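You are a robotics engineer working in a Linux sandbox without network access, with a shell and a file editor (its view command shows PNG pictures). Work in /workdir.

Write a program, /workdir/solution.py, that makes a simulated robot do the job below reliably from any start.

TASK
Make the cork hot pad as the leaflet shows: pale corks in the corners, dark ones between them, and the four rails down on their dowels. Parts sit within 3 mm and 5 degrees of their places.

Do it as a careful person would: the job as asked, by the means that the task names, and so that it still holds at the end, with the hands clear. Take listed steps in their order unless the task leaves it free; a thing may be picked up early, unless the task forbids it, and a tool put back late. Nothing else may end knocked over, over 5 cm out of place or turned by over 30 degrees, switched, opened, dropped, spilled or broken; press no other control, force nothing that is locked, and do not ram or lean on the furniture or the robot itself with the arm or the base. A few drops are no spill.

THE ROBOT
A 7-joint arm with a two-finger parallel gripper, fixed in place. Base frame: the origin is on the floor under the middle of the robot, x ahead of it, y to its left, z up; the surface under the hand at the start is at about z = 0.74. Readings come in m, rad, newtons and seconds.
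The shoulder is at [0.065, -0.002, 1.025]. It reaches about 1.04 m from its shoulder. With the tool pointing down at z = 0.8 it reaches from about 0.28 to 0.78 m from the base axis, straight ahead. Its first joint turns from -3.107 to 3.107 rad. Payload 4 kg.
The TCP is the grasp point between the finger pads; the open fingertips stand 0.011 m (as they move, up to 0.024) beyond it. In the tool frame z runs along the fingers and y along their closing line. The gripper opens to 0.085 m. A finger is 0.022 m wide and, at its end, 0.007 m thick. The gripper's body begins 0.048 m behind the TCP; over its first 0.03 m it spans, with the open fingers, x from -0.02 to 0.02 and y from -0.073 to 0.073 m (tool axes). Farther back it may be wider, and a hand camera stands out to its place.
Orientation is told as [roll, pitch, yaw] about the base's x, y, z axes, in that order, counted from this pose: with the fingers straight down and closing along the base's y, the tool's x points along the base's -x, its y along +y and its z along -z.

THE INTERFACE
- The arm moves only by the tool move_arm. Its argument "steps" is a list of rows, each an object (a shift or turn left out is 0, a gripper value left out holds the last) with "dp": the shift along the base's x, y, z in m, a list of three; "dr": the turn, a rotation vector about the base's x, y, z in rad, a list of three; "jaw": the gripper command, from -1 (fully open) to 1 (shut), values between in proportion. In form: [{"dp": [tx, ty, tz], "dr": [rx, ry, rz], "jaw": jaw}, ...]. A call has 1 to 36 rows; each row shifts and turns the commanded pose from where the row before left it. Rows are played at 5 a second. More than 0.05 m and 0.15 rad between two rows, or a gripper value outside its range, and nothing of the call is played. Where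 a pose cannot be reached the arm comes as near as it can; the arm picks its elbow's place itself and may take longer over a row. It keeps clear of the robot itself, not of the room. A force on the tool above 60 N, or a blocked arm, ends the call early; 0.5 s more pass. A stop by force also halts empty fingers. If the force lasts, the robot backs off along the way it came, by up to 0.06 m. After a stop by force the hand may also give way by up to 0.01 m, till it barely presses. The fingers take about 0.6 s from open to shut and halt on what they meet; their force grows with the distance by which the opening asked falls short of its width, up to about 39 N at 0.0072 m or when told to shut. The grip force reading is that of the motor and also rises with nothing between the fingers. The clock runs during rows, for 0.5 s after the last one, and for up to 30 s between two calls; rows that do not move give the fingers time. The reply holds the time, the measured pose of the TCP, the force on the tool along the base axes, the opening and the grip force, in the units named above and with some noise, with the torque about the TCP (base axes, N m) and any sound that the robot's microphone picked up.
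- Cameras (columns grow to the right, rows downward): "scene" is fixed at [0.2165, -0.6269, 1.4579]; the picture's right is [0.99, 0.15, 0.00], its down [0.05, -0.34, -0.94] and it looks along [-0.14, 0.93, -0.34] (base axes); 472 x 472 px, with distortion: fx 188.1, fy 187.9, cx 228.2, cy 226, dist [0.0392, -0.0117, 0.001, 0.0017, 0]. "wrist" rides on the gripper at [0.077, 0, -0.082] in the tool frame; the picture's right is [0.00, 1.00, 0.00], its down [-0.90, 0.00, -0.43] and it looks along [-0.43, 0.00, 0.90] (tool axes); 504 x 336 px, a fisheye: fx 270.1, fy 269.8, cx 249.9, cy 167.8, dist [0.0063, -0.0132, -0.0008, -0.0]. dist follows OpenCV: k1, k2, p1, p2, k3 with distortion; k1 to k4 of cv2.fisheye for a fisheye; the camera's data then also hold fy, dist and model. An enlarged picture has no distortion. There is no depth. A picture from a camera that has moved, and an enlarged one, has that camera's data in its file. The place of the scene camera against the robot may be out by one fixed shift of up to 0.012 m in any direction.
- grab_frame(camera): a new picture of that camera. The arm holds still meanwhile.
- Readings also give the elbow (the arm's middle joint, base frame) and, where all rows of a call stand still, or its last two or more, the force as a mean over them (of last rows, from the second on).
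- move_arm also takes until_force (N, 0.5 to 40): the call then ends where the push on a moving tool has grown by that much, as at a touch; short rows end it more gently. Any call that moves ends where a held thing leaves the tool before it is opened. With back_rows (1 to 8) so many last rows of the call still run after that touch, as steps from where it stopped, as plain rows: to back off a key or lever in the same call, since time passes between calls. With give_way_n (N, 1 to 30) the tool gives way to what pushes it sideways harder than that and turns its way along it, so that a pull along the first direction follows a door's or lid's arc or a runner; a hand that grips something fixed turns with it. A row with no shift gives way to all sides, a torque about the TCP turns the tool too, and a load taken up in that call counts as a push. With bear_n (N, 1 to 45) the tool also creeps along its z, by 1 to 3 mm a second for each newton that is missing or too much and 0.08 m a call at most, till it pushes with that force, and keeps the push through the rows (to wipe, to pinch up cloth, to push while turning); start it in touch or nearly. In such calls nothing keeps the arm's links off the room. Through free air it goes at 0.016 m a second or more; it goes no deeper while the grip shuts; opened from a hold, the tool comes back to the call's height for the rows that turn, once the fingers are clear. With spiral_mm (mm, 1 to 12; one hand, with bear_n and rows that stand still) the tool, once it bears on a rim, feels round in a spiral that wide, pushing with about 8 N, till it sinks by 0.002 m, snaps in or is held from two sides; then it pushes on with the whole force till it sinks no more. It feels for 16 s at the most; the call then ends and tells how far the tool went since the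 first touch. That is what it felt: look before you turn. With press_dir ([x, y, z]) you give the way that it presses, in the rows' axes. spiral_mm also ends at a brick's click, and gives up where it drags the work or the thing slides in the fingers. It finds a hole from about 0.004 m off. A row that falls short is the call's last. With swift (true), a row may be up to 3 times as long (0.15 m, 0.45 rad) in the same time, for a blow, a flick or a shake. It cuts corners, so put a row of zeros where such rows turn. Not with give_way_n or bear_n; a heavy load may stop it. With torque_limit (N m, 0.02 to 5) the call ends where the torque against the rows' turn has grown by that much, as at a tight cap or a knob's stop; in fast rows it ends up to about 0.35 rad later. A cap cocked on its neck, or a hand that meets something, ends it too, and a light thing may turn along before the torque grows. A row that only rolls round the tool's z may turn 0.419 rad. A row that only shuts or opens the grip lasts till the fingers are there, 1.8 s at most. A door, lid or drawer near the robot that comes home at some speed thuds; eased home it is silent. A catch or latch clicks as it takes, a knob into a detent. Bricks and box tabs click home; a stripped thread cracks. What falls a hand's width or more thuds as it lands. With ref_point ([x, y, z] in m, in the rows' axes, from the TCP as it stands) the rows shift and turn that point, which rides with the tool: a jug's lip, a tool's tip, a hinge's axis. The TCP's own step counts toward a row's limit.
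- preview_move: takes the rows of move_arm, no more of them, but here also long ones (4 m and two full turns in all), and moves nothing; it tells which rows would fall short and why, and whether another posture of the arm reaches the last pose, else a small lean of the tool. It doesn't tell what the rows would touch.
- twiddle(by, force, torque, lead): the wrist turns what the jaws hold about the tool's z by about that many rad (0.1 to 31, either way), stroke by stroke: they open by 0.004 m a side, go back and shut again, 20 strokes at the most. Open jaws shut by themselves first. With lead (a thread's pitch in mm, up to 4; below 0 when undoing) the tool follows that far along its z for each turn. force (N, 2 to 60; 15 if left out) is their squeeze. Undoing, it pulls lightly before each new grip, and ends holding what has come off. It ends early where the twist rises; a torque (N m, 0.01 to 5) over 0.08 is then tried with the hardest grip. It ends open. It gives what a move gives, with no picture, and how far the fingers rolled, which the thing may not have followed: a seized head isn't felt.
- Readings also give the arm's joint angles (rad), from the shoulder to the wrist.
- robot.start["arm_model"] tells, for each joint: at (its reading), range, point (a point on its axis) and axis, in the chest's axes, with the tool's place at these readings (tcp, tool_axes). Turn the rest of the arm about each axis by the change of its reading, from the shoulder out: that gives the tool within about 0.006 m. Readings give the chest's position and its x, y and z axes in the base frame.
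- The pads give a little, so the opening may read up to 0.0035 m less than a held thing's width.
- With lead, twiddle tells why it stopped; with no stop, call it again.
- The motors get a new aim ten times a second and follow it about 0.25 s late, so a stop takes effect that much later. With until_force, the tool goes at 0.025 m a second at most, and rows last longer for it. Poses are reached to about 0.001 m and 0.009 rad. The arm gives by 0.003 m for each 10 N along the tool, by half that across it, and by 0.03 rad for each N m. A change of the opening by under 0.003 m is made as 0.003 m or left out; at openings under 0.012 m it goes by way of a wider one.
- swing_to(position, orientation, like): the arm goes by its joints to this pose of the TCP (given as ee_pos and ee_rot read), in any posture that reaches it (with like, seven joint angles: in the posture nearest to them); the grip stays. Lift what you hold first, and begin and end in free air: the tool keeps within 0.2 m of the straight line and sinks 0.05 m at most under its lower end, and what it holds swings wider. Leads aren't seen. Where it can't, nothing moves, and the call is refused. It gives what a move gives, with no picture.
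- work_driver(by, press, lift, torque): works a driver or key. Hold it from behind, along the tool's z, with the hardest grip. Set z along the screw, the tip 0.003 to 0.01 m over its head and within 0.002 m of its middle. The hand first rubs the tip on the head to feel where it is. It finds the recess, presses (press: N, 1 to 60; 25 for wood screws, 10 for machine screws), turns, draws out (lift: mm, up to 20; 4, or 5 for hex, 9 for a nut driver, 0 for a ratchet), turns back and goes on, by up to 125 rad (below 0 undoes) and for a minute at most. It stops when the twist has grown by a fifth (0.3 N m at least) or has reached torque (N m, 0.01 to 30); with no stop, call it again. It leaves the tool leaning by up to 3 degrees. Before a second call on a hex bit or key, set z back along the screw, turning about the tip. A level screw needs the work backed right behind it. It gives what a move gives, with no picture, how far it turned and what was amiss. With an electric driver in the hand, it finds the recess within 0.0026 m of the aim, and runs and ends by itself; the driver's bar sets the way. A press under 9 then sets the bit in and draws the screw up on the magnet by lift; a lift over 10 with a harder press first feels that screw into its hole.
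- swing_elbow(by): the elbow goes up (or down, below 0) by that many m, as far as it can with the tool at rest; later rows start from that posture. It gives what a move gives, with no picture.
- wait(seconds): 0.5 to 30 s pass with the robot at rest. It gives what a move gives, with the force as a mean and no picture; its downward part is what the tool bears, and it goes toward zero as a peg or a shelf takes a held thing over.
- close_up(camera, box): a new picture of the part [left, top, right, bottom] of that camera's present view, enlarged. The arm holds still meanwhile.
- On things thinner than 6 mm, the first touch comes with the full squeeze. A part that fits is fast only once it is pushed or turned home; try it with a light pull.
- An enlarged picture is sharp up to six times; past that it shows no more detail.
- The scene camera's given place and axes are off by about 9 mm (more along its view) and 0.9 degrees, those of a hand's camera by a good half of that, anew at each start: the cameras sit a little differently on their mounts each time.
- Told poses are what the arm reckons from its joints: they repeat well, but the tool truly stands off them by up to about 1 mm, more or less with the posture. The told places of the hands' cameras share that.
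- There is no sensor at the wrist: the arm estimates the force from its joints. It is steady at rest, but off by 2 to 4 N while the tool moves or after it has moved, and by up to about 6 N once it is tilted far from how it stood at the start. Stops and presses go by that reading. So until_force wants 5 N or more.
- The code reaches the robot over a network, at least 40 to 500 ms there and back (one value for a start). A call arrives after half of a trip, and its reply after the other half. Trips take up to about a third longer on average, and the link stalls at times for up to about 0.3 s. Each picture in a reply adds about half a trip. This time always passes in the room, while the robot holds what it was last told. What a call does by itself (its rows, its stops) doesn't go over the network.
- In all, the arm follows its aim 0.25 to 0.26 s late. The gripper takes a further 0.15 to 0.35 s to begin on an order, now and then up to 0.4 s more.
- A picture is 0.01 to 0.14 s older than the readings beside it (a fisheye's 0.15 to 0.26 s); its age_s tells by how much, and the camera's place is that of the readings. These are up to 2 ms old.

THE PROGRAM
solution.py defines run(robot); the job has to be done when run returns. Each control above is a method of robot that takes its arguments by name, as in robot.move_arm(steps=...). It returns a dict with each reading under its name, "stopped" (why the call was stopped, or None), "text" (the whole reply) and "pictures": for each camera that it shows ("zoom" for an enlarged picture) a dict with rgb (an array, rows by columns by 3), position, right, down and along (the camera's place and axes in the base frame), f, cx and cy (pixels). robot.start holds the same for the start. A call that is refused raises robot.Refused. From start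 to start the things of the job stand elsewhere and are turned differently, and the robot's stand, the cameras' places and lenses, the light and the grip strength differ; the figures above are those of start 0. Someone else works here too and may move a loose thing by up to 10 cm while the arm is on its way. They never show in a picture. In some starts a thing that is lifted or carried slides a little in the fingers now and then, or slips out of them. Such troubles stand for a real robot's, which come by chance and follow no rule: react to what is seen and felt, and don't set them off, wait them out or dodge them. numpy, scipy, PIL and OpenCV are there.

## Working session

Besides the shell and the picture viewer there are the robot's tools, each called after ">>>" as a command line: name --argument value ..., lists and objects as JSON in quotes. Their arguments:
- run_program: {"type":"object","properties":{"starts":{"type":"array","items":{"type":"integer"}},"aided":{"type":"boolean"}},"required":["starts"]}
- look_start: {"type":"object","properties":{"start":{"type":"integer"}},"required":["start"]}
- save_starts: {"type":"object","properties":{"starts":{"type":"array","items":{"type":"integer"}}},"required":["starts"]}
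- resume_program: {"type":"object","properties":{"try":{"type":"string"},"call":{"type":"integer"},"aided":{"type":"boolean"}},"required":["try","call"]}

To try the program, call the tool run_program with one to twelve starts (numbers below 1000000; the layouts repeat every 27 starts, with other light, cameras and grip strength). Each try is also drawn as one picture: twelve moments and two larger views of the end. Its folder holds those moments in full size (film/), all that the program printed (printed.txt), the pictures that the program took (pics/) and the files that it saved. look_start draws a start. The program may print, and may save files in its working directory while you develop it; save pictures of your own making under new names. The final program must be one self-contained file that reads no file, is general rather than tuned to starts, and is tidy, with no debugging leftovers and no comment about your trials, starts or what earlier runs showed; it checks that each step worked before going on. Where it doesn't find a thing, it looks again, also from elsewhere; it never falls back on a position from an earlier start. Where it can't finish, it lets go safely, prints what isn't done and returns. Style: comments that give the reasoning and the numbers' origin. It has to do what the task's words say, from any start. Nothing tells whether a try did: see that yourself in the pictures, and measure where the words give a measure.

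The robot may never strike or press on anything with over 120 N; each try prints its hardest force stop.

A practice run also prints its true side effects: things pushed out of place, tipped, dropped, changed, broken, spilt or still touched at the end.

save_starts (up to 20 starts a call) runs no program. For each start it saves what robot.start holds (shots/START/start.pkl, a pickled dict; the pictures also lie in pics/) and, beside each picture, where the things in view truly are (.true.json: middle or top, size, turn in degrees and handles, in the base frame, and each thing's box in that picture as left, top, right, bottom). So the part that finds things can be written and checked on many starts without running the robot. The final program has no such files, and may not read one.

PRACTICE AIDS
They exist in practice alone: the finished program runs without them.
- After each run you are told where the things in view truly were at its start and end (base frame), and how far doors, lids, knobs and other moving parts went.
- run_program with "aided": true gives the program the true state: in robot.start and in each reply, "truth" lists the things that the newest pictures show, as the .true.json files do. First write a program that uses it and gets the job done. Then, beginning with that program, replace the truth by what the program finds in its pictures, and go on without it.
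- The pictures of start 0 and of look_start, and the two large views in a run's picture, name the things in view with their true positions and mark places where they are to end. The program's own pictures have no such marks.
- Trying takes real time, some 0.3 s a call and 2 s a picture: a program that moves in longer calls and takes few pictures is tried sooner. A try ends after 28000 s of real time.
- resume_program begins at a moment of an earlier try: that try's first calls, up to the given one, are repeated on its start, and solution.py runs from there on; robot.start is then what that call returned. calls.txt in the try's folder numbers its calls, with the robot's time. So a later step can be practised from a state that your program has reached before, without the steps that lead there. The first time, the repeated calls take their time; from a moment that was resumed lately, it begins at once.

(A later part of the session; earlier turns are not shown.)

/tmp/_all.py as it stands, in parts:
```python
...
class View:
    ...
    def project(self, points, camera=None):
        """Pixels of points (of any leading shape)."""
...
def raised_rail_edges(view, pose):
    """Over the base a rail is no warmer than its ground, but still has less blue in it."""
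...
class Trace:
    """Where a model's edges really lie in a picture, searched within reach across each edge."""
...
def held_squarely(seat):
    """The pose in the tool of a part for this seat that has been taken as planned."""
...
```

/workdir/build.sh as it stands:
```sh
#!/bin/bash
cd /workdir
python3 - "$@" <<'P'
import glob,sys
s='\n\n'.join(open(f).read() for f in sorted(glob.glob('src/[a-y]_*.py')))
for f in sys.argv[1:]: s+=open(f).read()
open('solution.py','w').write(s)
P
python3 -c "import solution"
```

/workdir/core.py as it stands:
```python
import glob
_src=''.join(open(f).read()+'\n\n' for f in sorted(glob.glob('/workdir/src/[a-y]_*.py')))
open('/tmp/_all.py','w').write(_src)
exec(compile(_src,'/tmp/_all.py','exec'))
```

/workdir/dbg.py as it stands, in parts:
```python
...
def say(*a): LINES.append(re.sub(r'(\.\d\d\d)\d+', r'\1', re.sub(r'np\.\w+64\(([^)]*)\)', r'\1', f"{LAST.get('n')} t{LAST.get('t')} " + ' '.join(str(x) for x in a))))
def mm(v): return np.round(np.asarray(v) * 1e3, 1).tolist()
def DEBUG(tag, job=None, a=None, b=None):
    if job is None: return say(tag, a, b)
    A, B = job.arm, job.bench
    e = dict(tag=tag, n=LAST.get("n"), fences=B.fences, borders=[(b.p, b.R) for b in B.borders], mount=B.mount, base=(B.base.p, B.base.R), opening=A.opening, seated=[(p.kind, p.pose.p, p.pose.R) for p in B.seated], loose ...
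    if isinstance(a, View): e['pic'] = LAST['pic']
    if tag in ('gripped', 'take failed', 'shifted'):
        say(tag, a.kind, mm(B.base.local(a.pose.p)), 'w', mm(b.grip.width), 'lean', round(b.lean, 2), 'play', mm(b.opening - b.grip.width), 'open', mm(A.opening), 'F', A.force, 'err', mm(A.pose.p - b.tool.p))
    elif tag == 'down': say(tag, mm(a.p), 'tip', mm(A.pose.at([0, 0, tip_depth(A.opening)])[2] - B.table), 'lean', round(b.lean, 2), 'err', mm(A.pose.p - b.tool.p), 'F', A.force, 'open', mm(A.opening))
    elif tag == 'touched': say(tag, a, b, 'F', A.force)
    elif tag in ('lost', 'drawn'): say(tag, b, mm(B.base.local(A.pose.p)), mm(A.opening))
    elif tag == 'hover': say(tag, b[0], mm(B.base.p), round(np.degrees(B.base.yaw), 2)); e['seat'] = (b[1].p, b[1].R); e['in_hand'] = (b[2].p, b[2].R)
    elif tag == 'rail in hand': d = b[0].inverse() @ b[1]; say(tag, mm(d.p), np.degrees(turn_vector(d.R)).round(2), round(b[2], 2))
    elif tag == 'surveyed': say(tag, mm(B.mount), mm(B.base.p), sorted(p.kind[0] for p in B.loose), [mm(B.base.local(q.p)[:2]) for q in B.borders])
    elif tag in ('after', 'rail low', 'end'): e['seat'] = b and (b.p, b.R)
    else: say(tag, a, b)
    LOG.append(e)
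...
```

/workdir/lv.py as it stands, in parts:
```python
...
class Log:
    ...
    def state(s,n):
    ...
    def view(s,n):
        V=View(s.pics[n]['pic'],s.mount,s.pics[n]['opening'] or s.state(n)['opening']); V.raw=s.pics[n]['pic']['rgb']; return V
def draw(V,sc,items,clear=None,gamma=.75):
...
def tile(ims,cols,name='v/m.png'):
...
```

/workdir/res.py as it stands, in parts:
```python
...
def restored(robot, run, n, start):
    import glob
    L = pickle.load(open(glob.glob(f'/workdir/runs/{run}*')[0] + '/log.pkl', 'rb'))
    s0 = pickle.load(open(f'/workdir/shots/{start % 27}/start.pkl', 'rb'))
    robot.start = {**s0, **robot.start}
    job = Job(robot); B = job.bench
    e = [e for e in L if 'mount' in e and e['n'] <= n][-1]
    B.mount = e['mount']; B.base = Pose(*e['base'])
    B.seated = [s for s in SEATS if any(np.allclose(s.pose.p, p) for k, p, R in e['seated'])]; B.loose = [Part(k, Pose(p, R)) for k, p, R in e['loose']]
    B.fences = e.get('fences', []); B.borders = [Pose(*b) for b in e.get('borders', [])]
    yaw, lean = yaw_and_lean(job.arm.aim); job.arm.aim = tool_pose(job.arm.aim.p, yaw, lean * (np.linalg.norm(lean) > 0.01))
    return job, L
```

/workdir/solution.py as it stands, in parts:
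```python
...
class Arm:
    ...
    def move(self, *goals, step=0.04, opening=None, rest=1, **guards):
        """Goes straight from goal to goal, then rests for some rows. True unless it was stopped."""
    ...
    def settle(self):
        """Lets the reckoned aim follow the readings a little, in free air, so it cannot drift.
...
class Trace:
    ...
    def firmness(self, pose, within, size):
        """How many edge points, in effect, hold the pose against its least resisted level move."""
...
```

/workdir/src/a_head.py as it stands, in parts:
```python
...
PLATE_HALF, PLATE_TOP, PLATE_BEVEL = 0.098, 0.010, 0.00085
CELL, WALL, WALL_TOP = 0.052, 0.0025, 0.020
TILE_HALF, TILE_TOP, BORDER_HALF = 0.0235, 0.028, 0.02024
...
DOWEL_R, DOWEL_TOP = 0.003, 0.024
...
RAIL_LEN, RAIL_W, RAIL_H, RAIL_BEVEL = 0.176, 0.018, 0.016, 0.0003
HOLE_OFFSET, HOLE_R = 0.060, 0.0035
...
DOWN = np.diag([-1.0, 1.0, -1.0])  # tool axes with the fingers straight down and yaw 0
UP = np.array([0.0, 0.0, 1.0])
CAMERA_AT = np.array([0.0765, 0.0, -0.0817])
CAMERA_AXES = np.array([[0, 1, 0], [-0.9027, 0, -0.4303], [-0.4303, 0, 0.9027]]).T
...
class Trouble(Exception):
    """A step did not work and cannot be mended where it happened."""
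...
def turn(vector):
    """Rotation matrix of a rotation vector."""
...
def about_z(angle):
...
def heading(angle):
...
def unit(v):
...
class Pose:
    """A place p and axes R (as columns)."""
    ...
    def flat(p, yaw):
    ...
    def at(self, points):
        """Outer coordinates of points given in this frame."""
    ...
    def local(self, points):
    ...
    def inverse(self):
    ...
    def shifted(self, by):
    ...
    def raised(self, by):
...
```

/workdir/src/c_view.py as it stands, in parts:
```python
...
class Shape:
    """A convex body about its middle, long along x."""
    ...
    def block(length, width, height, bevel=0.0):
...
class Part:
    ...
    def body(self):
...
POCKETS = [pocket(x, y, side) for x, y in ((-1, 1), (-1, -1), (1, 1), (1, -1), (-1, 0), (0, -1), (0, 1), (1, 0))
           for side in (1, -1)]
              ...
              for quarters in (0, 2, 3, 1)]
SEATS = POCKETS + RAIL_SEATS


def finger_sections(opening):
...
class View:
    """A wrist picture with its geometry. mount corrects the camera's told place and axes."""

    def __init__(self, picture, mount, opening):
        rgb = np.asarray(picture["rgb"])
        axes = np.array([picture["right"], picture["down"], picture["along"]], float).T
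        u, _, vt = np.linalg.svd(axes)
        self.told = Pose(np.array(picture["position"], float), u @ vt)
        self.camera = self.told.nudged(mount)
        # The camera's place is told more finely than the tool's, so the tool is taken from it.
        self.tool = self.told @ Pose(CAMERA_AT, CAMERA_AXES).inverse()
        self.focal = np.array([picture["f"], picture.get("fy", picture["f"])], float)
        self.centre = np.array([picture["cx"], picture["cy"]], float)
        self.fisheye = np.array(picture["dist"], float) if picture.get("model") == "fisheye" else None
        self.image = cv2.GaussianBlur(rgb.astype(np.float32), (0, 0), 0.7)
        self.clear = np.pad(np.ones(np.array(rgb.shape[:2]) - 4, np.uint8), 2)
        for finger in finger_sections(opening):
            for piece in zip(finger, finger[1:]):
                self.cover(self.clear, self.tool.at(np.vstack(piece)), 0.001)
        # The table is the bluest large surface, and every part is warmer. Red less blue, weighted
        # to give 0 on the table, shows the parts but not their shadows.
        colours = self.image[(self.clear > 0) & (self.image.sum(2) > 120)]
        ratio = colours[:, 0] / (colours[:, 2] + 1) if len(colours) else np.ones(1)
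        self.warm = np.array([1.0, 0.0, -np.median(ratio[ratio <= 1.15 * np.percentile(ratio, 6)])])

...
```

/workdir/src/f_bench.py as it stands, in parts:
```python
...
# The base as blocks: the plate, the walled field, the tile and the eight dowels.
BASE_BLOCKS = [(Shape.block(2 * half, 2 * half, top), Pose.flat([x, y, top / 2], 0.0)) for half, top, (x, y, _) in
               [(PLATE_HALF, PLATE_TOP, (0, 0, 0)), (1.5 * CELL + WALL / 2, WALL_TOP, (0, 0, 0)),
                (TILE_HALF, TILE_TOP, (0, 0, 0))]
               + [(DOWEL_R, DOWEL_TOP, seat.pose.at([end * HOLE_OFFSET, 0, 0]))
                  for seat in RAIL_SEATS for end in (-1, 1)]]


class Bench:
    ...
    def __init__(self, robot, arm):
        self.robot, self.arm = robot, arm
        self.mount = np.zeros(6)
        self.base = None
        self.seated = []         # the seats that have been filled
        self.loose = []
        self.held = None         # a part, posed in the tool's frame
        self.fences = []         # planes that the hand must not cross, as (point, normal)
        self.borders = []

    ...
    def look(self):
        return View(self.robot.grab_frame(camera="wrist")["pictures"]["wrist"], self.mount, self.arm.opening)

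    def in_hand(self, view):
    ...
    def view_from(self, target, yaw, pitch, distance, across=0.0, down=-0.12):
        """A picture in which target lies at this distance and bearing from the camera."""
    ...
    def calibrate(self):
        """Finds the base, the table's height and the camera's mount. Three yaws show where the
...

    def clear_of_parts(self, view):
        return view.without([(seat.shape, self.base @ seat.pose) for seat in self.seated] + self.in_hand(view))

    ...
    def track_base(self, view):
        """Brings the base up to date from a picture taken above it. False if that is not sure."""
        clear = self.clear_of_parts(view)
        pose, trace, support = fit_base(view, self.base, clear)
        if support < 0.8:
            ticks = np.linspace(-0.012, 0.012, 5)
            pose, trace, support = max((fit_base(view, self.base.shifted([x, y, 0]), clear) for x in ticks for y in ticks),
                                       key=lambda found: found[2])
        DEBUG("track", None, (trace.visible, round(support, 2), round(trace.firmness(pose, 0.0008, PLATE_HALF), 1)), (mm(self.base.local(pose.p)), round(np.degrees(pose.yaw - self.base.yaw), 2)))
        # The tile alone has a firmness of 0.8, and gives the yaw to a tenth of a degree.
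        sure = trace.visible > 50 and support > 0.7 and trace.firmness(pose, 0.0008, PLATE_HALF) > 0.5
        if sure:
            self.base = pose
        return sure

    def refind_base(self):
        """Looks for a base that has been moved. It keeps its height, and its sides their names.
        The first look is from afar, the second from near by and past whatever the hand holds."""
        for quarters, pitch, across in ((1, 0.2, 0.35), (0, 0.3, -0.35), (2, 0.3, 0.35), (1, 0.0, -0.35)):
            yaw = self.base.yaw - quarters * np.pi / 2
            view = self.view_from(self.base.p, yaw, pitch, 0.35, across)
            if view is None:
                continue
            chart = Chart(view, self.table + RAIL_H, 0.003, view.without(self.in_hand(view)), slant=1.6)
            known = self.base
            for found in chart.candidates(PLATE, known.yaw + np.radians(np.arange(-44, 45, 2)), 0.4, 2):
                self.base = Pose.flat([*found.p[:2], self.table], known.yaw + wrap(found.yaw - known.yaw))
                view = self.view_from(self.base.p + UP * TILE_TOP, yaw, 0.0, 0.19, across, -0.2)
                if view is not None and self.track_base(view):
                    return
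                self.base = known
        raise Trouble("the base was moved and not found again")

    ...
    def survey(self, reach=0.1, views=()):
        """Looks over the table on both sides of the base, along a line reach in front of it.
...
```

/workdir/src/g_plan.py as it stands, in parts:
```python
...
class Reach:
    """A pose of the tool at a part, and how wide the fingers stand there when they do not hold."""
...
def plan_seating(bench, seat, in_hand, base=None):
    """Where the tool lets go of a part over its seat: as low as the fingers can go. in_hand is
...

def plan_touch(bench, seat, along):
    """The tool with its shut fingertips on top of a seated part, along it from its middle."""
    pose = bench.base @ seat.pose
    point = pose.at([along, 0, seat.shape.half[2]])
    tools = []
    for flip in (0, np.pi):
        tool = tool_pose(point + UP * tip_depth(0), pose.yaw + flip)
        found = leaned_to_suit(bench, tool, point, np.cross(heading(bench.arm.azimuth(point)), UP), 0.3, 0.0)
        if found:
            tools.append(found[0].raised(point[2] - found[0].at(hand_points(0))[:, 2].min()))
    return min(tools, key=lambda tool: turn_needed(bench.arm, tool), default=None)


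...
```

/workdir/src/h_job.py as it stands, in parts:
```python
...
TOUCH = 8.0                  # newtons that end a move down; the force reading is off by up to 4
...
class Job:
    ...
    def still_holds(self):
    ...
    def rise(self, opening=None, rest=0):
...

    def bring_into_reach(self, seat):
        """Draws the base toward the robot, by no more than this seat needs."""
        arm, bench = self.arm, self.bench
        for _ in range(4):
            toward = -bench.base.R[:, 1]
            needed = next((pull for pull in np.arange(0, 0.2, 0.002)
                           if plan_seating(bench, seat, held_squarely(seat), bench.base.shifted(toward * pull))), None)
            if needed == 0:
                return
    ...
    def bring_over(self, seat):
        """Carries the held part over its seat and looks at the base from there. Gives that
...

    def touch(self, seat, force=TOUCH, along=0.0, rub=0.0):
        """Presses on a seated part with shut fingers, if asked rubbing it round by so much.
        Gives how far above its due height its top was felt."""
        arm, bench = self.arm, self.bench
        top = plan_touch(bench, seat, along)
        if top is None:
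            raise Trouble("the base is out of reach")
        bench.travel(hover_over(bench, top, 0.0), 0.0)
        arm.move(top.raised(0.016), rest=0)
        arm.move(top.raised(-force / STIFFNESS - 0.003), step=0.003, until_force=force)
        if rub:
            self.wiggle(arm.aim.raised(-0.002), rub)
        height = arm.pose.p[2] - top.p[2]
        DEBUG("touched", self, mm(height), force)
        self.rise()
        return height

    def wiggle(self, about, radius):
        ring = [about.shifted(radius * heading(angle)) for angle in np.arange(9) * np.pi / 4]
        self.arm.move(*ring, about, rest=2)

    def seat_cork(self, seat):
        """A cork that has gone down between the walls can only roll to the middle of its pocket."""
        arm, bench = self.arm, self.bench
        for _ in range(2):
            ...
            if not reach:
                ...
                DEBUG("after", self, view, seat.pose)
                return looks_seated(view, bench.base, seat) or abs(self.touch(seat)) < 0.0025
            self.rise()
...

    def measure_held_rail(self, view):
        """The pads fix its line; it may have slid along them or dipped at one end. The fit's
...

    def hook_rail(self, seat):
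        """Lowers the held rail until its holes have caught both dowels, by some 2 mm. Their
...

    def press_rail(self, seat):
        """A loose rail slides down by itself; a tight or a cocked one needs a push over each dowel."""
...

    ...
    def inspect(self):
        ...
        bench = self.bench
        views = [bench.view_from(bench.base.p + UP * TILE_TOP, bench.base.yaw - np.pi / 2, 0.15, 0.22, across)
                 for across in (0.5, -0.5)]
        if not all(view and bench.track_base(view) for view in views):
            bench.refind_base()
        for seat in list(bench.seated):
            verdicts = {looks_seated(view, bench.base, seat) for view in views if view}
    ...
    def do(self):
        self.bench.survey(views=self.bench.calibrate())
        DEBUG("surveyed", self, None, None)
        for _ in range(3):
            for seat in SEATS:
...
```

View /workdir/runs/013_start3/film.png

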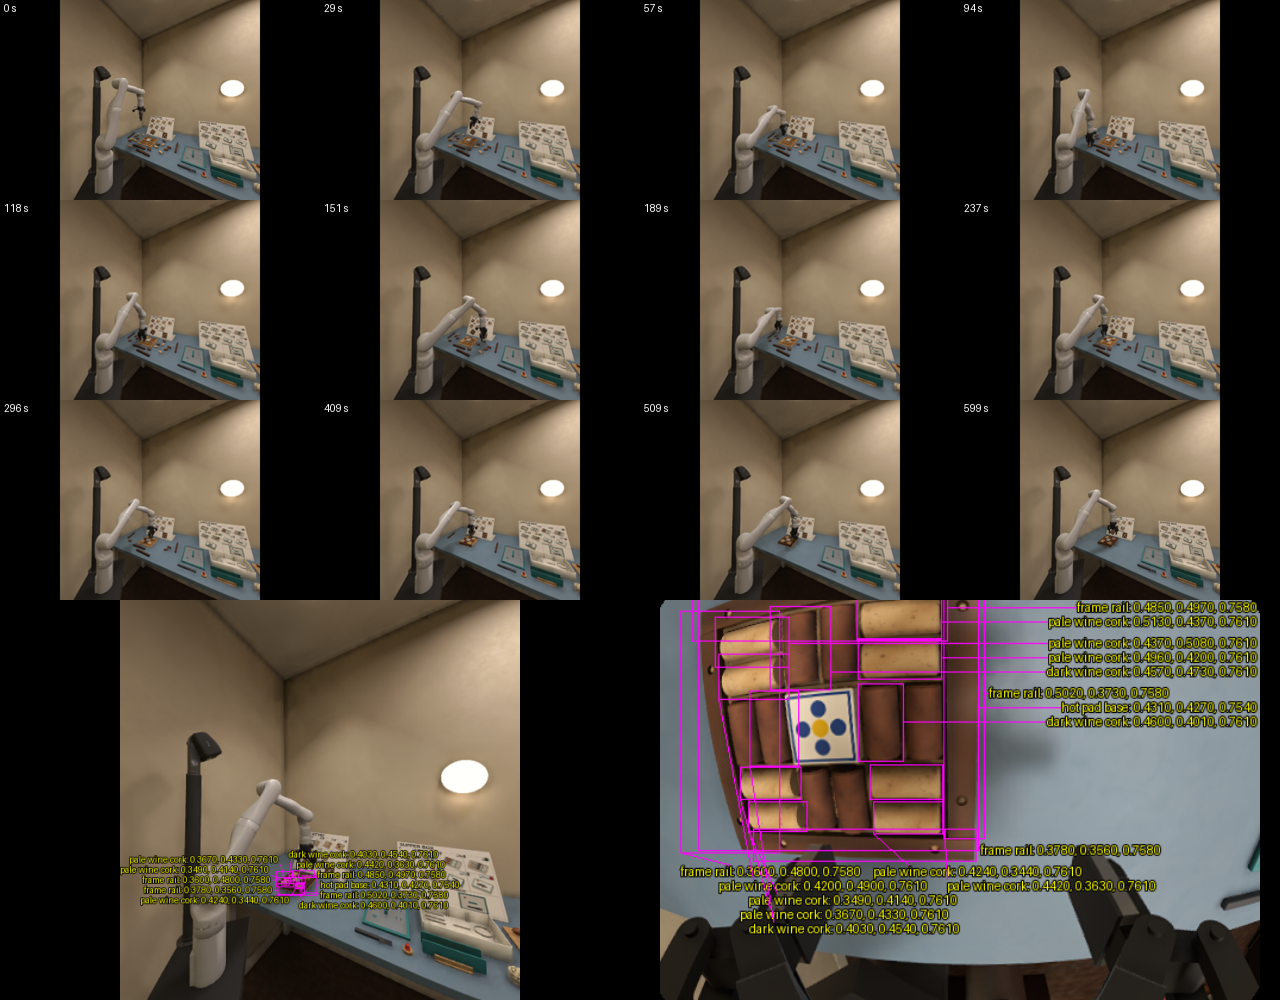

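```bash
cd /workdir && cp -r src src_v2 && python3 - <<'P'
import re
def sub(f,a,b,n=1):
    s=open(f).read(); assert s.count(a)>=1,(f,a); open(f,'w').write(s.replace(a,b) if n==0 else s.replace(a,b,n))
sub('src/a_head.py','CAMERA_AT = np.array([0.0765, 0.0, -0.0817])','CAMERA_AT = np.array([0.077, 0.0, -0.082])      # good for aiming it; its exact place is read')
sub('src/c_view.py','''    """A wrist picture with its geometry. mount corrects the camera's told place and axes."""

    def __init__(self, picture, mount, opening):''','''    """A wrist picture with its geometry. camera_at is the camera's told place in the tool, and
    mount corrects that place and the told axes."""

    def __init__(self, picture, camera_at, mount, opening):''')
sub('src/c_view.py','''        # The camera's place is told more finely than the tool's, so the tool is taken from it.
        self.tool = self.told @ Pose(CAMERA_AT, CAMERA_AXES).inverse()''','''        # The arm may still creep after its last reply, so the tool is taken from the camera.
        self.tool = self.told @ Pose(camera_at, CAMERA_AXES).inverse()''')
sub('src/f_bench.py','''        self.mount = np.zeros(6)
''','''        self.camera_places = []  # in the tool's frame, as told with each picture
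        self.mount = np.zeros(6)
''')
sub('src/f_bench.py','''        return View(self.robot.grab_frame(camera="wrist")["pictures"]["wrist"], self.mount, self.arm.opening)
''','''        picture = self.robot.grab_frame(camera="wrist")["pictures"]["wrist"]
        self.camera_places.append(self.arm.pose.local(picture["position"]))
        return View(picture, np.median(self.camera_places, 0), self.mount, self.arm.opening)
''')
sub('src/f_bench.py','''        # The tile alone has a firmness of 0.8, and gives the yaw to a tenth of a degree.
        sure = trace.visible > 50 and support > 0.7 and trace.firmness(pose, 0.0008, PLATE_HALF) > 0.5''','''        # The tile alone has a firmness of about 0.5, and gives the yaw to a fifth of a degree.
        sure = trace.visible > 50 and support > 0.7 and trace.firmness(pose, 0.0008, PLATE_HALF) > 0.25''')
sub('src/f_bench.py','''    def clear_of_parts(self, view):''','''    def correct_height(self, by):
        """Pictures give the camera's height over the base well, but not how much of it is the
        mount's. So what a touch adds to the base's height, it adds to the camera's too."""
        self.base = self.base.raised(by)
        self.mount = self.mount - np.r_[by * CAMERA_AXES[2], 0, 0, 0]
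        for part in self.loose:
            part.pose = part.pose.raised(by)

    def clear_of_parts(self, view):''')
sub('src/c_view.py','''SEATS = POCKETS + RAIL_SEATS
''','''SEATS = POCKETS + RAIL_SEATS
TILE = Shape.block(2 * TILE_HALF, 2 * TILE_HALF, TILE_TOP), Pose.flat(UP * TILE_TOP / 2, 0.0)
''')
sub('src/f_bench.py','''BASE_BLOCKS = [(Shape.block(2 * half, 2 * half, top), Pose.flat([x, y, top / 2], 0.0)) for half, top, (x, y, _) in
               [(PLATE_HALF, PLATE_TOP, (0, 0, 0)), (1.5 * CELL + WALL / 2, WALL_TOP, (0, 0, 0)),
                (TILE_HALF, TILE_TOP, (0, 0, 0))]
               + [(DOWEL_R, DOWEL_TOP, seat.pose.at([end * HOLE_OFFSET, 0, 0]))
                  for seat in RAIL_SEATS for end in (-1, 1)]]
''','''BASE_BLOCKS = [upright(PLATE_HALF, PLATE_TOP), upright(1.5 * CELL + WALL / 2, WALL_TOP), TILE] + [
    upright(DOWEL_R, DOWEL_TOP, seat.pose.at([end * HOLE_OFFSET, 0, 0])) for seat in RAIL_SEATS for end in (-1, 1)]
''')
sub('src/c_view.py','''TILE = Shape.block(2 * TILE_HALF, 2 * TILE_HALF, TILE_TOP), Pose.flat(UP * TILE_TOP / 2, 0.0)
''','''

def upright(half, top, at=(0.0, 0.0)):
    """A square block that stands on the table, as a (shape, pose) pair in the base's frame."""
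    return Shape.block(2 * half, 2 * half, top), Pose.flat([at[0], at[1], top / 2], 0.0)


TILE = upright(TILE_HALF, TILE_TOP)
''')
sub('src/g_plan.py','''def plan_touch(bench, seat, along):
    """The tool with its shut fingertips on top of a seated part, along it from its middle."""
    pose = bench.base @ seat.pose
    point = pose.at([along, 0, seat.shape.half[2]])''','''def plan_touch(bench, body, along):
    """The tool with its shut fingertips on top of a body in the base, along it from its middle."""
    shape, pose = body[0], bench.base @ body[1]
    point = pose.at([along, 0, shape.half[2]])''')
f='src/h_job.py'
sub(f,'''    def touch(self, seat, force=TOUCH, along=0.0, rub=0.0):
        """Presses on a seated part with shut fingers, if asked rubbing it round by so much.
        Gives how far above its due height its top was felt."""
        arm, bench = self.arm, self.bench
        top = plan_touch(bench, seat, along)''','''    def touch(self, body, force=TOUCH, along=0.0, rub=0.0):
        """Presses on a body in the base with shut fingers, if asked rubbing it round by so much.
        Gives how far above its due height its top was felt."""
        arm, bench = self.arm, self.bench
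        top = plan_touch(bench, body, along)''')
s=open(f).read(); s=s.replace('self.touch(seat','self.touch(seat.body'); open(f,'w').write(s)
sub(f,'''        self.bench.survey(views=self.bench.calibrate())
''','''        self.bench.survey(views=self.bench.calibrate())
        self.feel_height()
''')
sub(f,'''    def bring_into_reach(self, seat):''','''    def feel_height(self):
        """Pictures leave the table's height in doubt by a millimetre; a touch on the tile does not."""
        bench = self.bench
        for _ in range(3):
            bench.look_over_base()
            height = self.touch(TILE)
            if abs(height) < 0.003:
                return bench.correct_height(height)
        raise Trouble("the base's tile was not felt where it was seen")

    def bring_into_reach(self, seat):''')
sub('src/f_bench.py','''    def refind_base(self):''','''    def look_over_base(self):
        """Brings the base up to date from a picture taken squarely above it."""
        view = self.view_from(self.base.p + UP * TILE_TOP, self.base.yaw - np.pi / 2, 0.3, 0.2)
        if view is None or not self.track_base(view):
            self.refind_base()

    def refind_base(self):''')
a=open(f).read(); i=a.index('    def hook_rail(self, seat):'); j=a.index('    def press_rail(self, seat):')
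a=a[:i]+'''    def catch_dowels(self, seat, reach):
        """Lowers the held rail until its holes have caught both dowels, whose chamfers forgive
        1.1 mm. A rail that stands on them holds the tool over 2 mm too high; it is then moved
        round under a light push until it drops. Neighbouring rails leave it half a millimetre
        and stand higher than the dowels, so it passes their tops a little to the side."""
        arm, bench = self.arm, self.bench
        underside = (reach.tool @ bench.held.pose).p[2] - RAIL_H / 2 - bench.table
        meeting = reach.tool.raised(DOWEL_TOP - underside)
        caught = meeting.raised(-min(0.003, DOWEL_TOP - underside))
        aside = np.zeros(3)
        for other in bench.seated:
            if other.kind == "rail" and abs(other.pose.R[:, 0] @ seat.pose.R[:, 0]) < 0.5:
                # The one that its end abuts lies ahead; the other one ends at its inner side.
                ahead = seat.pose.local(other.pose.p)[0] < 0
                aside += bench.base.R @ seat.pose.R @ ([0.0013, 0, 0] if ahead else [0, -0.0013, 0])
        arm.move(meeting.shifted(aside).raised(0.004), step=0.005, rest=1)
        arm.move(meeting.shifted(aside).raised(0.0002), step=0.002, rest=1)
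        arm.move(meeting.shifted(0.15 * aside), caught, step=0.001, rest=2)
        for radius in (0.0012, 0.0016, 0.0022, None):
            DEBUG("down", self, seat.pose, Reach(caught, 0, None, radius or 0, 0))
            high = arm.pose.p[2] - caught.p[2]
            if high < 0.0011:
                return arm.move(reach.tool, step=0.002, rest=1)
            if radius:
                self.wiggle(caught.raised(max(high - 0.002, 0)), radius, caught)
        return False

    def hook_rail(self, seat):
        """Lines the held rail up with its dowels from pictures that show both, and hooks it on."""
        arm, bench = self.arm, self.bench
        for _ in range(4):
            view = self.bring_over(seat)
            if view is None:
                return None
            self.measure_held_rail(view)
            reach = plan_seating(bench, seat, bench.held.pose)
            if reach is None:
                continue
            arm.move(reach.tool.raised(0.011), step=0.01, rest=2)
            arm.settle()
            if not self.still_holds():
                return None
            view = bench.look()
            self.measure_held_rail(view)
            reach = bench.track_base(view) and plan_seating(bench, seat, bench.held.pose)
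            if reach and self.catch_dowels(seat, reach):
                return reach
            self.rise()
        return None

'''+a[j:]
a=a.replace('''    def wiggle(self, about, radius):
        ring = [about.shifted(radius * heading(angle)) for angle in np.arange(9) * np.pi / 4]
        self.arm.move(*ring, about, rest=2)''','''    def wiggle(self, about, radius, *onward):
        ring = [about.shifted(radius * heading(angle)) for angle in np.arange(11) * np.pi / 5]
        self.arm.move(about, *ring, about, *onward, rest=2)''')
a=a.replace('''        views = [bench.view_from(bench.base.p + UP * TILE_TOP, bench.base.yaw - np.pi / 2, 0.15, 0.22, across)
                 for across in (0.5, -0.5)]
        if not all(view and bench.track_base(view) for view in views):
            bench.refind_base()
''','''        bench.look_over_base()
        views = [bench.view_from(bench.base.p + UP * TILE_TOP, bench.base.yaw - turned, -0.2, 0.27, across)
                 for turned, across in ((np.pi, 0.55), (0.0, -0.55))]
''')
open(f,'w').write(a)
sub('lv.py',"V=View(s.pics[n]['pic'],s.mount,","V=View(s.pics[n]['pic'],s.state(n).get('camera_at',CAMERA_AT),s.state(n)['mount'],")
sub('dbg.py',"mount=B.mount,","mount=B.mount, camera_at=np.median(B.camera_places, 0),")
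sub('dbg.py',"say(tag, mm(B.mount),","say(tag, mm(np.median(B.camera_places, 0)), mm(np.std(B.camera_places, 0)), mm(B.mount),")
sub('res.py',"B.mount = e['mount'];","B.mount = e['mount']; B.camera_places = [e['camera_at']] * 9 if 'camera_at' in e else [];")
open('build.sh','w').write('''#!/bin/bash
cd /workdir
python3 - "$@" <<'Q'
import glob,sys,re
s='\\n\\n'.join(open(f).read() for f in sorted(glob.glob('src/[a-y]_*.py')))
if len(sys.argv)==1: s=re.sub(r'(?m)^ *DEBUG\\(.*\\n','',s)
for f in sys.argv[1:]: s+=open(f).read()
open('solution.py','w').write(s)
Q
python3 -c "import solution"
''')
P
./build.sh dbg.py && python3 - <<'P'
from lv import *
for s in RAIL_SEATS:
    print([ (mm(s.pose.local(o.pose.p)), abs(o.pose.R[:,0]@s.pose.R[:,0])<.5) for o in RAIL_SEATS if o is not s])
# camera side for the inspection views
for turned,across in ((np.pi,.55),(0,-.55)):
    rotation = about_z(-turned) @ turn([0, -0.2, 0]) @ DOWN
    sight = rotation @ CAMERA_AXES @ unit(np.array([across, -.12, 1.0])); print(-sight*.27, -sight*.27-rotation@CAMERA_AT)
P
```

```text
[([-18.0, 177.0, 0.0], np.False_), ([-97.5, 79.5, 0.0], np.True_), ([79.5, 97.5, 0.0], np.True_)]
[([-18.0, 177.0, 0.0], np.False_), ([79.5, 97.5, 0.0], np.True_), ([-97.5, 79.5, 0.0], np.True_)]
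[([79.5, 97.5, 0.0], np.True_), ([-97.5, 79.5, 0.0], np.True_), ([-18.0, 177.0, 0.0], np.False_)]
[([-97.5, 79.5, 0.0], np.True_), ([79.5, 97.5, 0.0], np.True_), ([-18.0, 177.0, 0.0], np.False_)]
[0.12 0.13 0.21] [0.03 0.13 0.14]
[-0.12  0.13  0.21] [-0.03  0.13  0.14]
```

```bash
cd /workdir && sed -i 's/((np.pi, 0.55), (0.0, -0.55))/((np.pi, -0.55), (0.0, 0.55))/' src/h_job.py && ./build.sh dbg.py
```

```text
(no output)
```

>>> run_program --starts '[6,15]'

```text
start 6: the program ran to its end; ended at 616 s after 387 calls; force stops 0; side effects: none; picture: runs/015_start6/film.png
truly, at the start (base frame, m): hot pad base middle [0.567, 0.453, 0.754], turned -43.0 degrees; frame rail middle [0.504, 0.306, 0.748], turned -40.0 degrees; frame rail middle [0.387, 0.327, 0.748], turned -58.0 degrees; frame rail middle [0.31, 0.688, 0.748], turned 32.0 degrees; frame rail middle [0.741, 0.156, 0.748], turned 35.0 degrees; pale wine cork middle [0.755, 0.265, 0.751], turned -87.0 degrees; pale wine cork middle [0.401, 0.521, 0.751], turned -46.0 degrees; pale wine cork middle [0.449, 0.633, 0.751], turned -51.0 degrees; pale wine cork middle [0.579, 0.13, 0.751], turned -30.0 degrees; pale wine cork middle [0.36, 0.578, 0.751], turned -64.0 degrees; pale wine cork middle [0.397, 0.413, 0.751], turned 111.0 degrees; pale wine cork middle [0.534, 0.625, 0.751], turned -40.0 degrees; pale wine cork middle [0.632, 0.313, 0.751], turned -53.0 degrees; dark wine cork middle [0.756, 0.418, 0.751], turned -47.0 degrees; dark wine cork middle [0.375, 0.489, 0.751], turned -45.0 degrees; dark wine cork middle [0.3, 0.436, 0.751], turned -29.0 degrees
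truly, at the end (base frame, m): hot pad base middle [0.529, 0.413, 0.754], turned -43.0 degrees; frame rail middle [0.476, 0.342, 0.758], turned -43.0 degrees; frame rail middle [0.583, 0.484, 0.758], turned -43.0 degrees; frame rail middle [0.6, 0.359, 0.758], turned 47.0 degrees; frame rail middle [0.458, 0.467, 0.758], turned 47.0 degrees; pale wine cork middle [0.593, 0.406, 0.761], turned -43.0 degrees; pale wine cork middle [0.535, 0.496, 0.761], turned -43.0 degrees; pale wine cork middle [0.54, 0.35, 0.761], turned -43.0 degrees; pale wine cork middle [0.611, 0.426, 0.761], turned -43.0 degrees; pale wine cork middle [0.464, 0.42, 0.761], turned -43.0 degrees; pale wine cork middle [0.517, 0.477, 0.761], turned 137.0 degrees; pale wine cork middle [0.522, 0.331, 0.761], turned -43.0 degrees; pale wine cork middle [0.447, 0.401, 0.761], turned -43.0 degrees; dark wine cork middle [0.558, 0.388, 0.761], turned -133.0 degrees; dark wine cork middle [0.483, 0.457, 0.761], turned -133.0 degrees; dark wine cork middle [0.556, 0.46, 0.761], turned 47.0 degrees
The hot pad is assembled.

start 15: the program ran to its end; ended at 657 s after 410 calls; force stops 0; side effects: none; picture: runs/015_start15/film.png
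truly, at the start (base frame, m): hot pad base middle [0.571, 0.388, 0.754], turned -41.0 degrees; frame rail middle [0.474, 0.269, 0.748], turned -45.0 degrees; frame rail middle [0.481, 0.186, 0.748], turned -39.0 degrees; frame rail middle [0.272, 0.51, 0.748], turned 56.0 degrees; frame rail middle [0.888, 0.166, 0.748], turned 23.0 degrees; pale wine cork middle [0.789, 0.316, 0.751], turned -61.0 degrees; pale wine cork middle [0.377, 0.297, 0.751], turned -66.0 degrees; pale wine cork middle [0.446, 0.617, 0.751], turned 40.0 degrees; pale wine cork middle [0.691, 0.061, 0.751], turned -68.0 degrees; pale wine cork middle [0.4, 0.464, 0.751], turned -60.0 degrees; pale wine cork middle [0.379, 0.409, 0.751], turned -33.0 degrees; pale wine cork middle [0.472, 0.531, 0.751], turned -37.0 degrees; pale wine cork middle [0.668, 0.209, 0.751], turned -49.0 degrees; dark wine cork middle [0.75, 0.188, 0.751], turned -56.0 degrees; dark wine cork middle [0.453, 0.48, 0.751], turned -40.0 degrees; dark wine cork middle [0.304, 0.427, 0.751], turned -147.0 degrees
truly, at the end (base frame, m): hot pad base middle [0.562, 0.377, 0.754], turned -41.0 degrees; frame rail middle [0.512, 0.304, 0.758], turned -41.0 degrees; frame rail middle [0.489, 0.427, 0.758], turned -131.0 degrees; frame rail middle [0.613, 0.45, 0.758], turned 139.0 degrees; frame rail middle [0.635, 0.326, 0.758], turned 49.0 degrees; pale wine cork middle [0.576, 0.313, 0.761], turned -40.0 degrees; pale wine cork middle [0.48, 0.363, 0.761], turned -41.0 degrees; pale wine cork middle [0.56, 0.294, 0.761], turned -40.0 degrees; pale wine cork middle [0.626, 0.372, 0.761], turned -40.0 degrees; pale wine cork middle [0.548, 0.44, 0.761], turned -41.0 degrees; pale wine cork middle [0.497, 0.382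, 0.761], turned -41.0 degrees; pale wine cork middle [0.565, 0.458, 0.761], turned -41.0 degrees; pale wine cork middle [0.642, 0.392, 0.761], turned -41.0 degrees; dark wine cork middle [0.585, 0.424, 0.761], turned -131.0 degrees; dark wine cork middle [0.534, 0.402, 0.761], turned -131.0 degrees; dark wine cork middle [0.514, 0.42, 0.761], turned -131.0 degrees
The hot pad is assembled.
```

```bash
cd /workdir && for s in 6 15; do echo == $s; grep -E "surveyed|touched|rail in hand|88.5|lost|failed|drawn|shifted|rail look|sound" runs/015_start$s/log.txt | cut -c1-150 | sed 's/F \[.*\] open.*//' ; done
```

```text
== 6
35 t68.1 touched -0.2 8.0 F [ 2.5 -3.   1.3]
36 t69.3 surveyed [78.5, -0.5, -80.8] [0.5, 0.5, 0.2] [0.3, 7.7, 4.2, -11.9, 5.5, 7.4] [567.1, 454.2, 739.8] ['d', 'd', 'd', 'd', 'd', 'd', 'd', 'd', 
52 t95.5 touched -0.1 8.0 F [-0.9 -2.  -0.9]
108 t179.9 touched -0.3 8.0 F [ 2.2 -0.9 -0.3]
261 t416.8 rail in hand [-0.3, 0.0, -1.6] [-0.   -0.92 -0.  ] 0.7
263 t418.7 rail in hand [0.0, 0.0, -0.2] [-0.   -1.03  0.  ] 0.7
266 t423.3 down [9.0, -88.5, 18.0] tip 34.6 lean 0.0 err [0.2, 0.2, 1.3] 
267 t427.1 down [9.0, -88.5, 18.0] tip 33.3 lean 0.0 err [0.8, -0.2, -0.0] 
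271 t431.3 rail look 1.0 0.806
274 t436.0 touched 0.0 12 F [ 2.8 -0.7  2. ]
282 t450.8 drawn (0.057, 0.25) [0.5, 109.4, 79.2] 50.3
291 t465.1 rail in hand [-0.4, 0.0, -0.4] [0.   0.38 0.  ] 0.77
293 t467.0 rail in hand [0.2, -0.0, -0.0] [0.   0.51 0.  ] 0.74
296 t471.7 down [-9.0, 88.5, 18.0] tip 32.6 lean 0.0 err [-0.1, -0.3, 0.7] 
300 t475.9 rail look 1.0 0.794
303 t481.0 touched 0.1 12 F [ 0.  -2.3  9.9]
314 t499.7 rail in hand [-0.2, 0.0, 0.8] [-0.   -0.45  0.  ] 0.67
316 t501.6 rail in hand [-0.1, 0.0, -0.5] [ 0.   -0.12 -0.  ] 0.52
319 t506.5 down [-88.5, -9.0, 18.0] tip 32.8 lean 0.0 err [0.1, -0.4, 1.6] 
320 t510.3 down [-88.5, -9.0, 18.0] tip 31.3 lean 0.0 err [0.6, 0.0, 0.1] 
324 t514.2 rail look 1.0 0.626
327 t519.1 touched 0.0 12 F [ 3.2 -1.3  0.1]
338 t538.5 shifted rail [-347.9, 49.2, 8.0] w 18.0 lean 0.08 play 10.0 open 28.1 F [ 1.5 -1.3  0.2] err [-39.4, -54.2, 52.0]
346 t552.1 rail in hand [-1.8, 0.0, -2.0] [-0.    1.02  0.  ] 0.66
348 t554.0 rail in hand [0.4, -0.0, 0.2] [ 0.    0.05 -0.  ] 0.68
351 t558.9 down [88.5, 9.0, 18.0] tip 33.0 lean 0.0 err [0.1, -0.1, -0.3] 
355 t563.0 rail look 1.0 0.613
358 t567.7 touched -0.1 12 F [ 0.7 -2.3  0.8]
368 t586.1 touched 0.2 8.0 F [ 3.  -0.4  1. ]
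372 t591.9 touched 0.2 8.0 F [ 2.7 -1.   0.5]
373 t592.9 rail look 1.0 0.664
373 t592.9 rail look 1.0 0.644
373 t592.9 rail look 1.0 0.525
373 t592.9 rail look 1.0 0.517
376 t598.3 touched 0.1 8.0 F [ 2.5 -1.   0. ]
377 t599.5 rail look 0.932 0.529
377 t599.5 rail look 1.0 0.418
380 t606.0 touched -0.1 8.0 F [ 3.1 -1.9  1.1]
381 t607.2 rail look 1.0 0.711
381 t607.2 rail look 0.928 0.476
384 t612.6 touched 0.0 8.0 F [ 3.7 -2.4 -0.7]
== 15
36 t68.5 touched -1.1 8.0 F [ 2.  -0.6 -0.4]
37 t69.7 surveyed [77.0, -0.2, -81.6] [0.3, 0.5, 0.2] [-0.1, -2.4, 0.5, 2.2, 3.5, 2.8] [570.8, 388.0, 740.2] ['d', 'd', 'd', 'd', 'd', 'd', 'd', 'd', 
188 t297.6 hover True [571.3, 388.5, 740.2] -40.57
253 t398.1 rail in hand [0.0, 0.0, -0.3] [-0.  0. -0.] 0.79
255 t400.1 rail in hand [0.0, 0.0, -0.0] [ 0.   -0.02  0.  ] 0.73
258 t404.9 down [9.0, -88.5, 18.0] tip 32.0 lean 0.0 err [0.1, -0.2, 0.1] 
262 t409.1 rail look 1.0 0.710
265 t414.1 touched 0.0 12 F [ 2.2 -2.4  1.1]
273 t426.7 drawn (0.017, 0.16) [0.5, 109.8, 80.0] 50.4
282 t441.6 rail in hand [-0.9, -0.0, -0.6] [ 0.    0.08 -0.  ] 0.7
284 t443.6 rail in hand [-0.0, -0.0, -0.1] [ 0.    0.15 -0.  ] 0.74
287 t448.4 down [-9.0, 88.5, 18.0] tip 33.9 lean 0.0 err [0.4, -0.0, 1.8] 
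288 t452.3 down [-9.0, 88.5, 18.0] tip 32.1 lean 0.0 err [0.3, -0.6, -0.0] 
292 t456.5 rail look 1.0 0.605
295 t461.3 touched 0.1 12 F [-1.2 -3.4  9.7]
304 t476.5 rail in hand [0.4, 0.0, 0.6] [-0.   -0.29 -0.  ] 0.71
306 t478.4 rail in hand [0.1, 0.0, -0.0] [ 0.   -0.21 -0.  ] 0.55
309 t483.4 down [-88.5, -9.0, 18.0] tip 34.4 lean 0.0 err [-0.2, 0.1, 3.5] 
310 t487.2 down [-88.5, -9.0, 18.0] tip 32.9 lean 0.0 err [0.1, 0.1, 2.0] 
311 t491.0 down [-88.5, -9.0, 18.0] tip 31.6 lean 0.0 err [-0.2, 0.2, 0.7] 
315 t495.2 rail look 1.0 0.403
318 t499.7 touched 12.4 12 F [ 1.4 -1.1  2.2]
323 t508.7 touched 6.5 15 F [ 1.74 -1.32 -0.45]
328 t518.5 touched 0.0 15 F [ 1.69 -1.75  5.24]
332 t524.6 touched 0.1 15 F [ 0.9 -0.7  0.5]
353 t564.3 shifted rail [384.0, 57.0, 8.0] w 18.0 lean 0.41 play 10.0 open 28.1 F [ 0.8 -0.2  1.5] err [-174.7, -24.1, 52.4]
361 t576.5 rail in hand [-0.3, 0.0, -0.4] [ 0.   -0.15 -0.  ] 0.5
363 t578.4 rail in hand [0.0, -0.0, 0.0] [-0.   -0.13  0.  ] 0.49
366 t583.3 down [88.5, 9.0, 18.0] tip 32.0 lean 0.0 err [0.2, -0.2, 0.2] 
370 t587.5 rail look 1.0 0.605
373 t592.6 touched 0.2 12 F [-0.5  1.6  0.2]
383 t610.8 touched 0.2 8.0 F [ 2.1 -1.1  0.6]
387 t616.7 touched 0.4 8.0 F [ 1.6 -1.3  1.1]
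391 t624.3 touched 0.2 8.0 F [ 2.5 -2.   2.2]
392 t625.3 rail look 1.0 0.667
392 t625.3 rail look 1.0 0.513
395 t631.9 touched 0.0 8.0 F [ 1.7 -0.5  1.5]
396 t633.1 rail look 1.0 0.482
396 t633.1 rail look 1.0 0.498
399 t638.6 touched 0.0 8.0 F [1.5 0.3 3.1]
400 t639.9 rail look 1.0 0.462
400 t639.9 rail look 1.0 0.359
403 t646.4 touched 0.3 8.0 F [ 2.1 -1.6  3.3]
404 t647.6 rail look 1.0 0.569
404 t647.6 rail look 1.0 0.501
407 t653.0 touched 0.0 8.0 F [1.8 0.3 0.8]
```

```bash
cd /workdir && cat > t18.py <<'E'
from lv import *
import sys
ims=[]
for run,n,extra in (('015_start6',261,0),('015_start6',346,0),('015_start15',306,0),('015_start15',315,1)):
    L=Log(run); V=L.view(n)
    H=held_squarely(RAIL_SEATS[0])
    g=V.tool@H if not extra else L.bench(n).base@RAIL_SEATS[2].pose
    E=raised_rail_edges(V,g); t=Trace(V,g,E,.003)
    ims.append(draw(V,1.6,[(V.project(g.at(E[::2,:3])),(0,255,0))]))
tile(ims,2)
E
python3 t18.py
```

```text
(no output)
```

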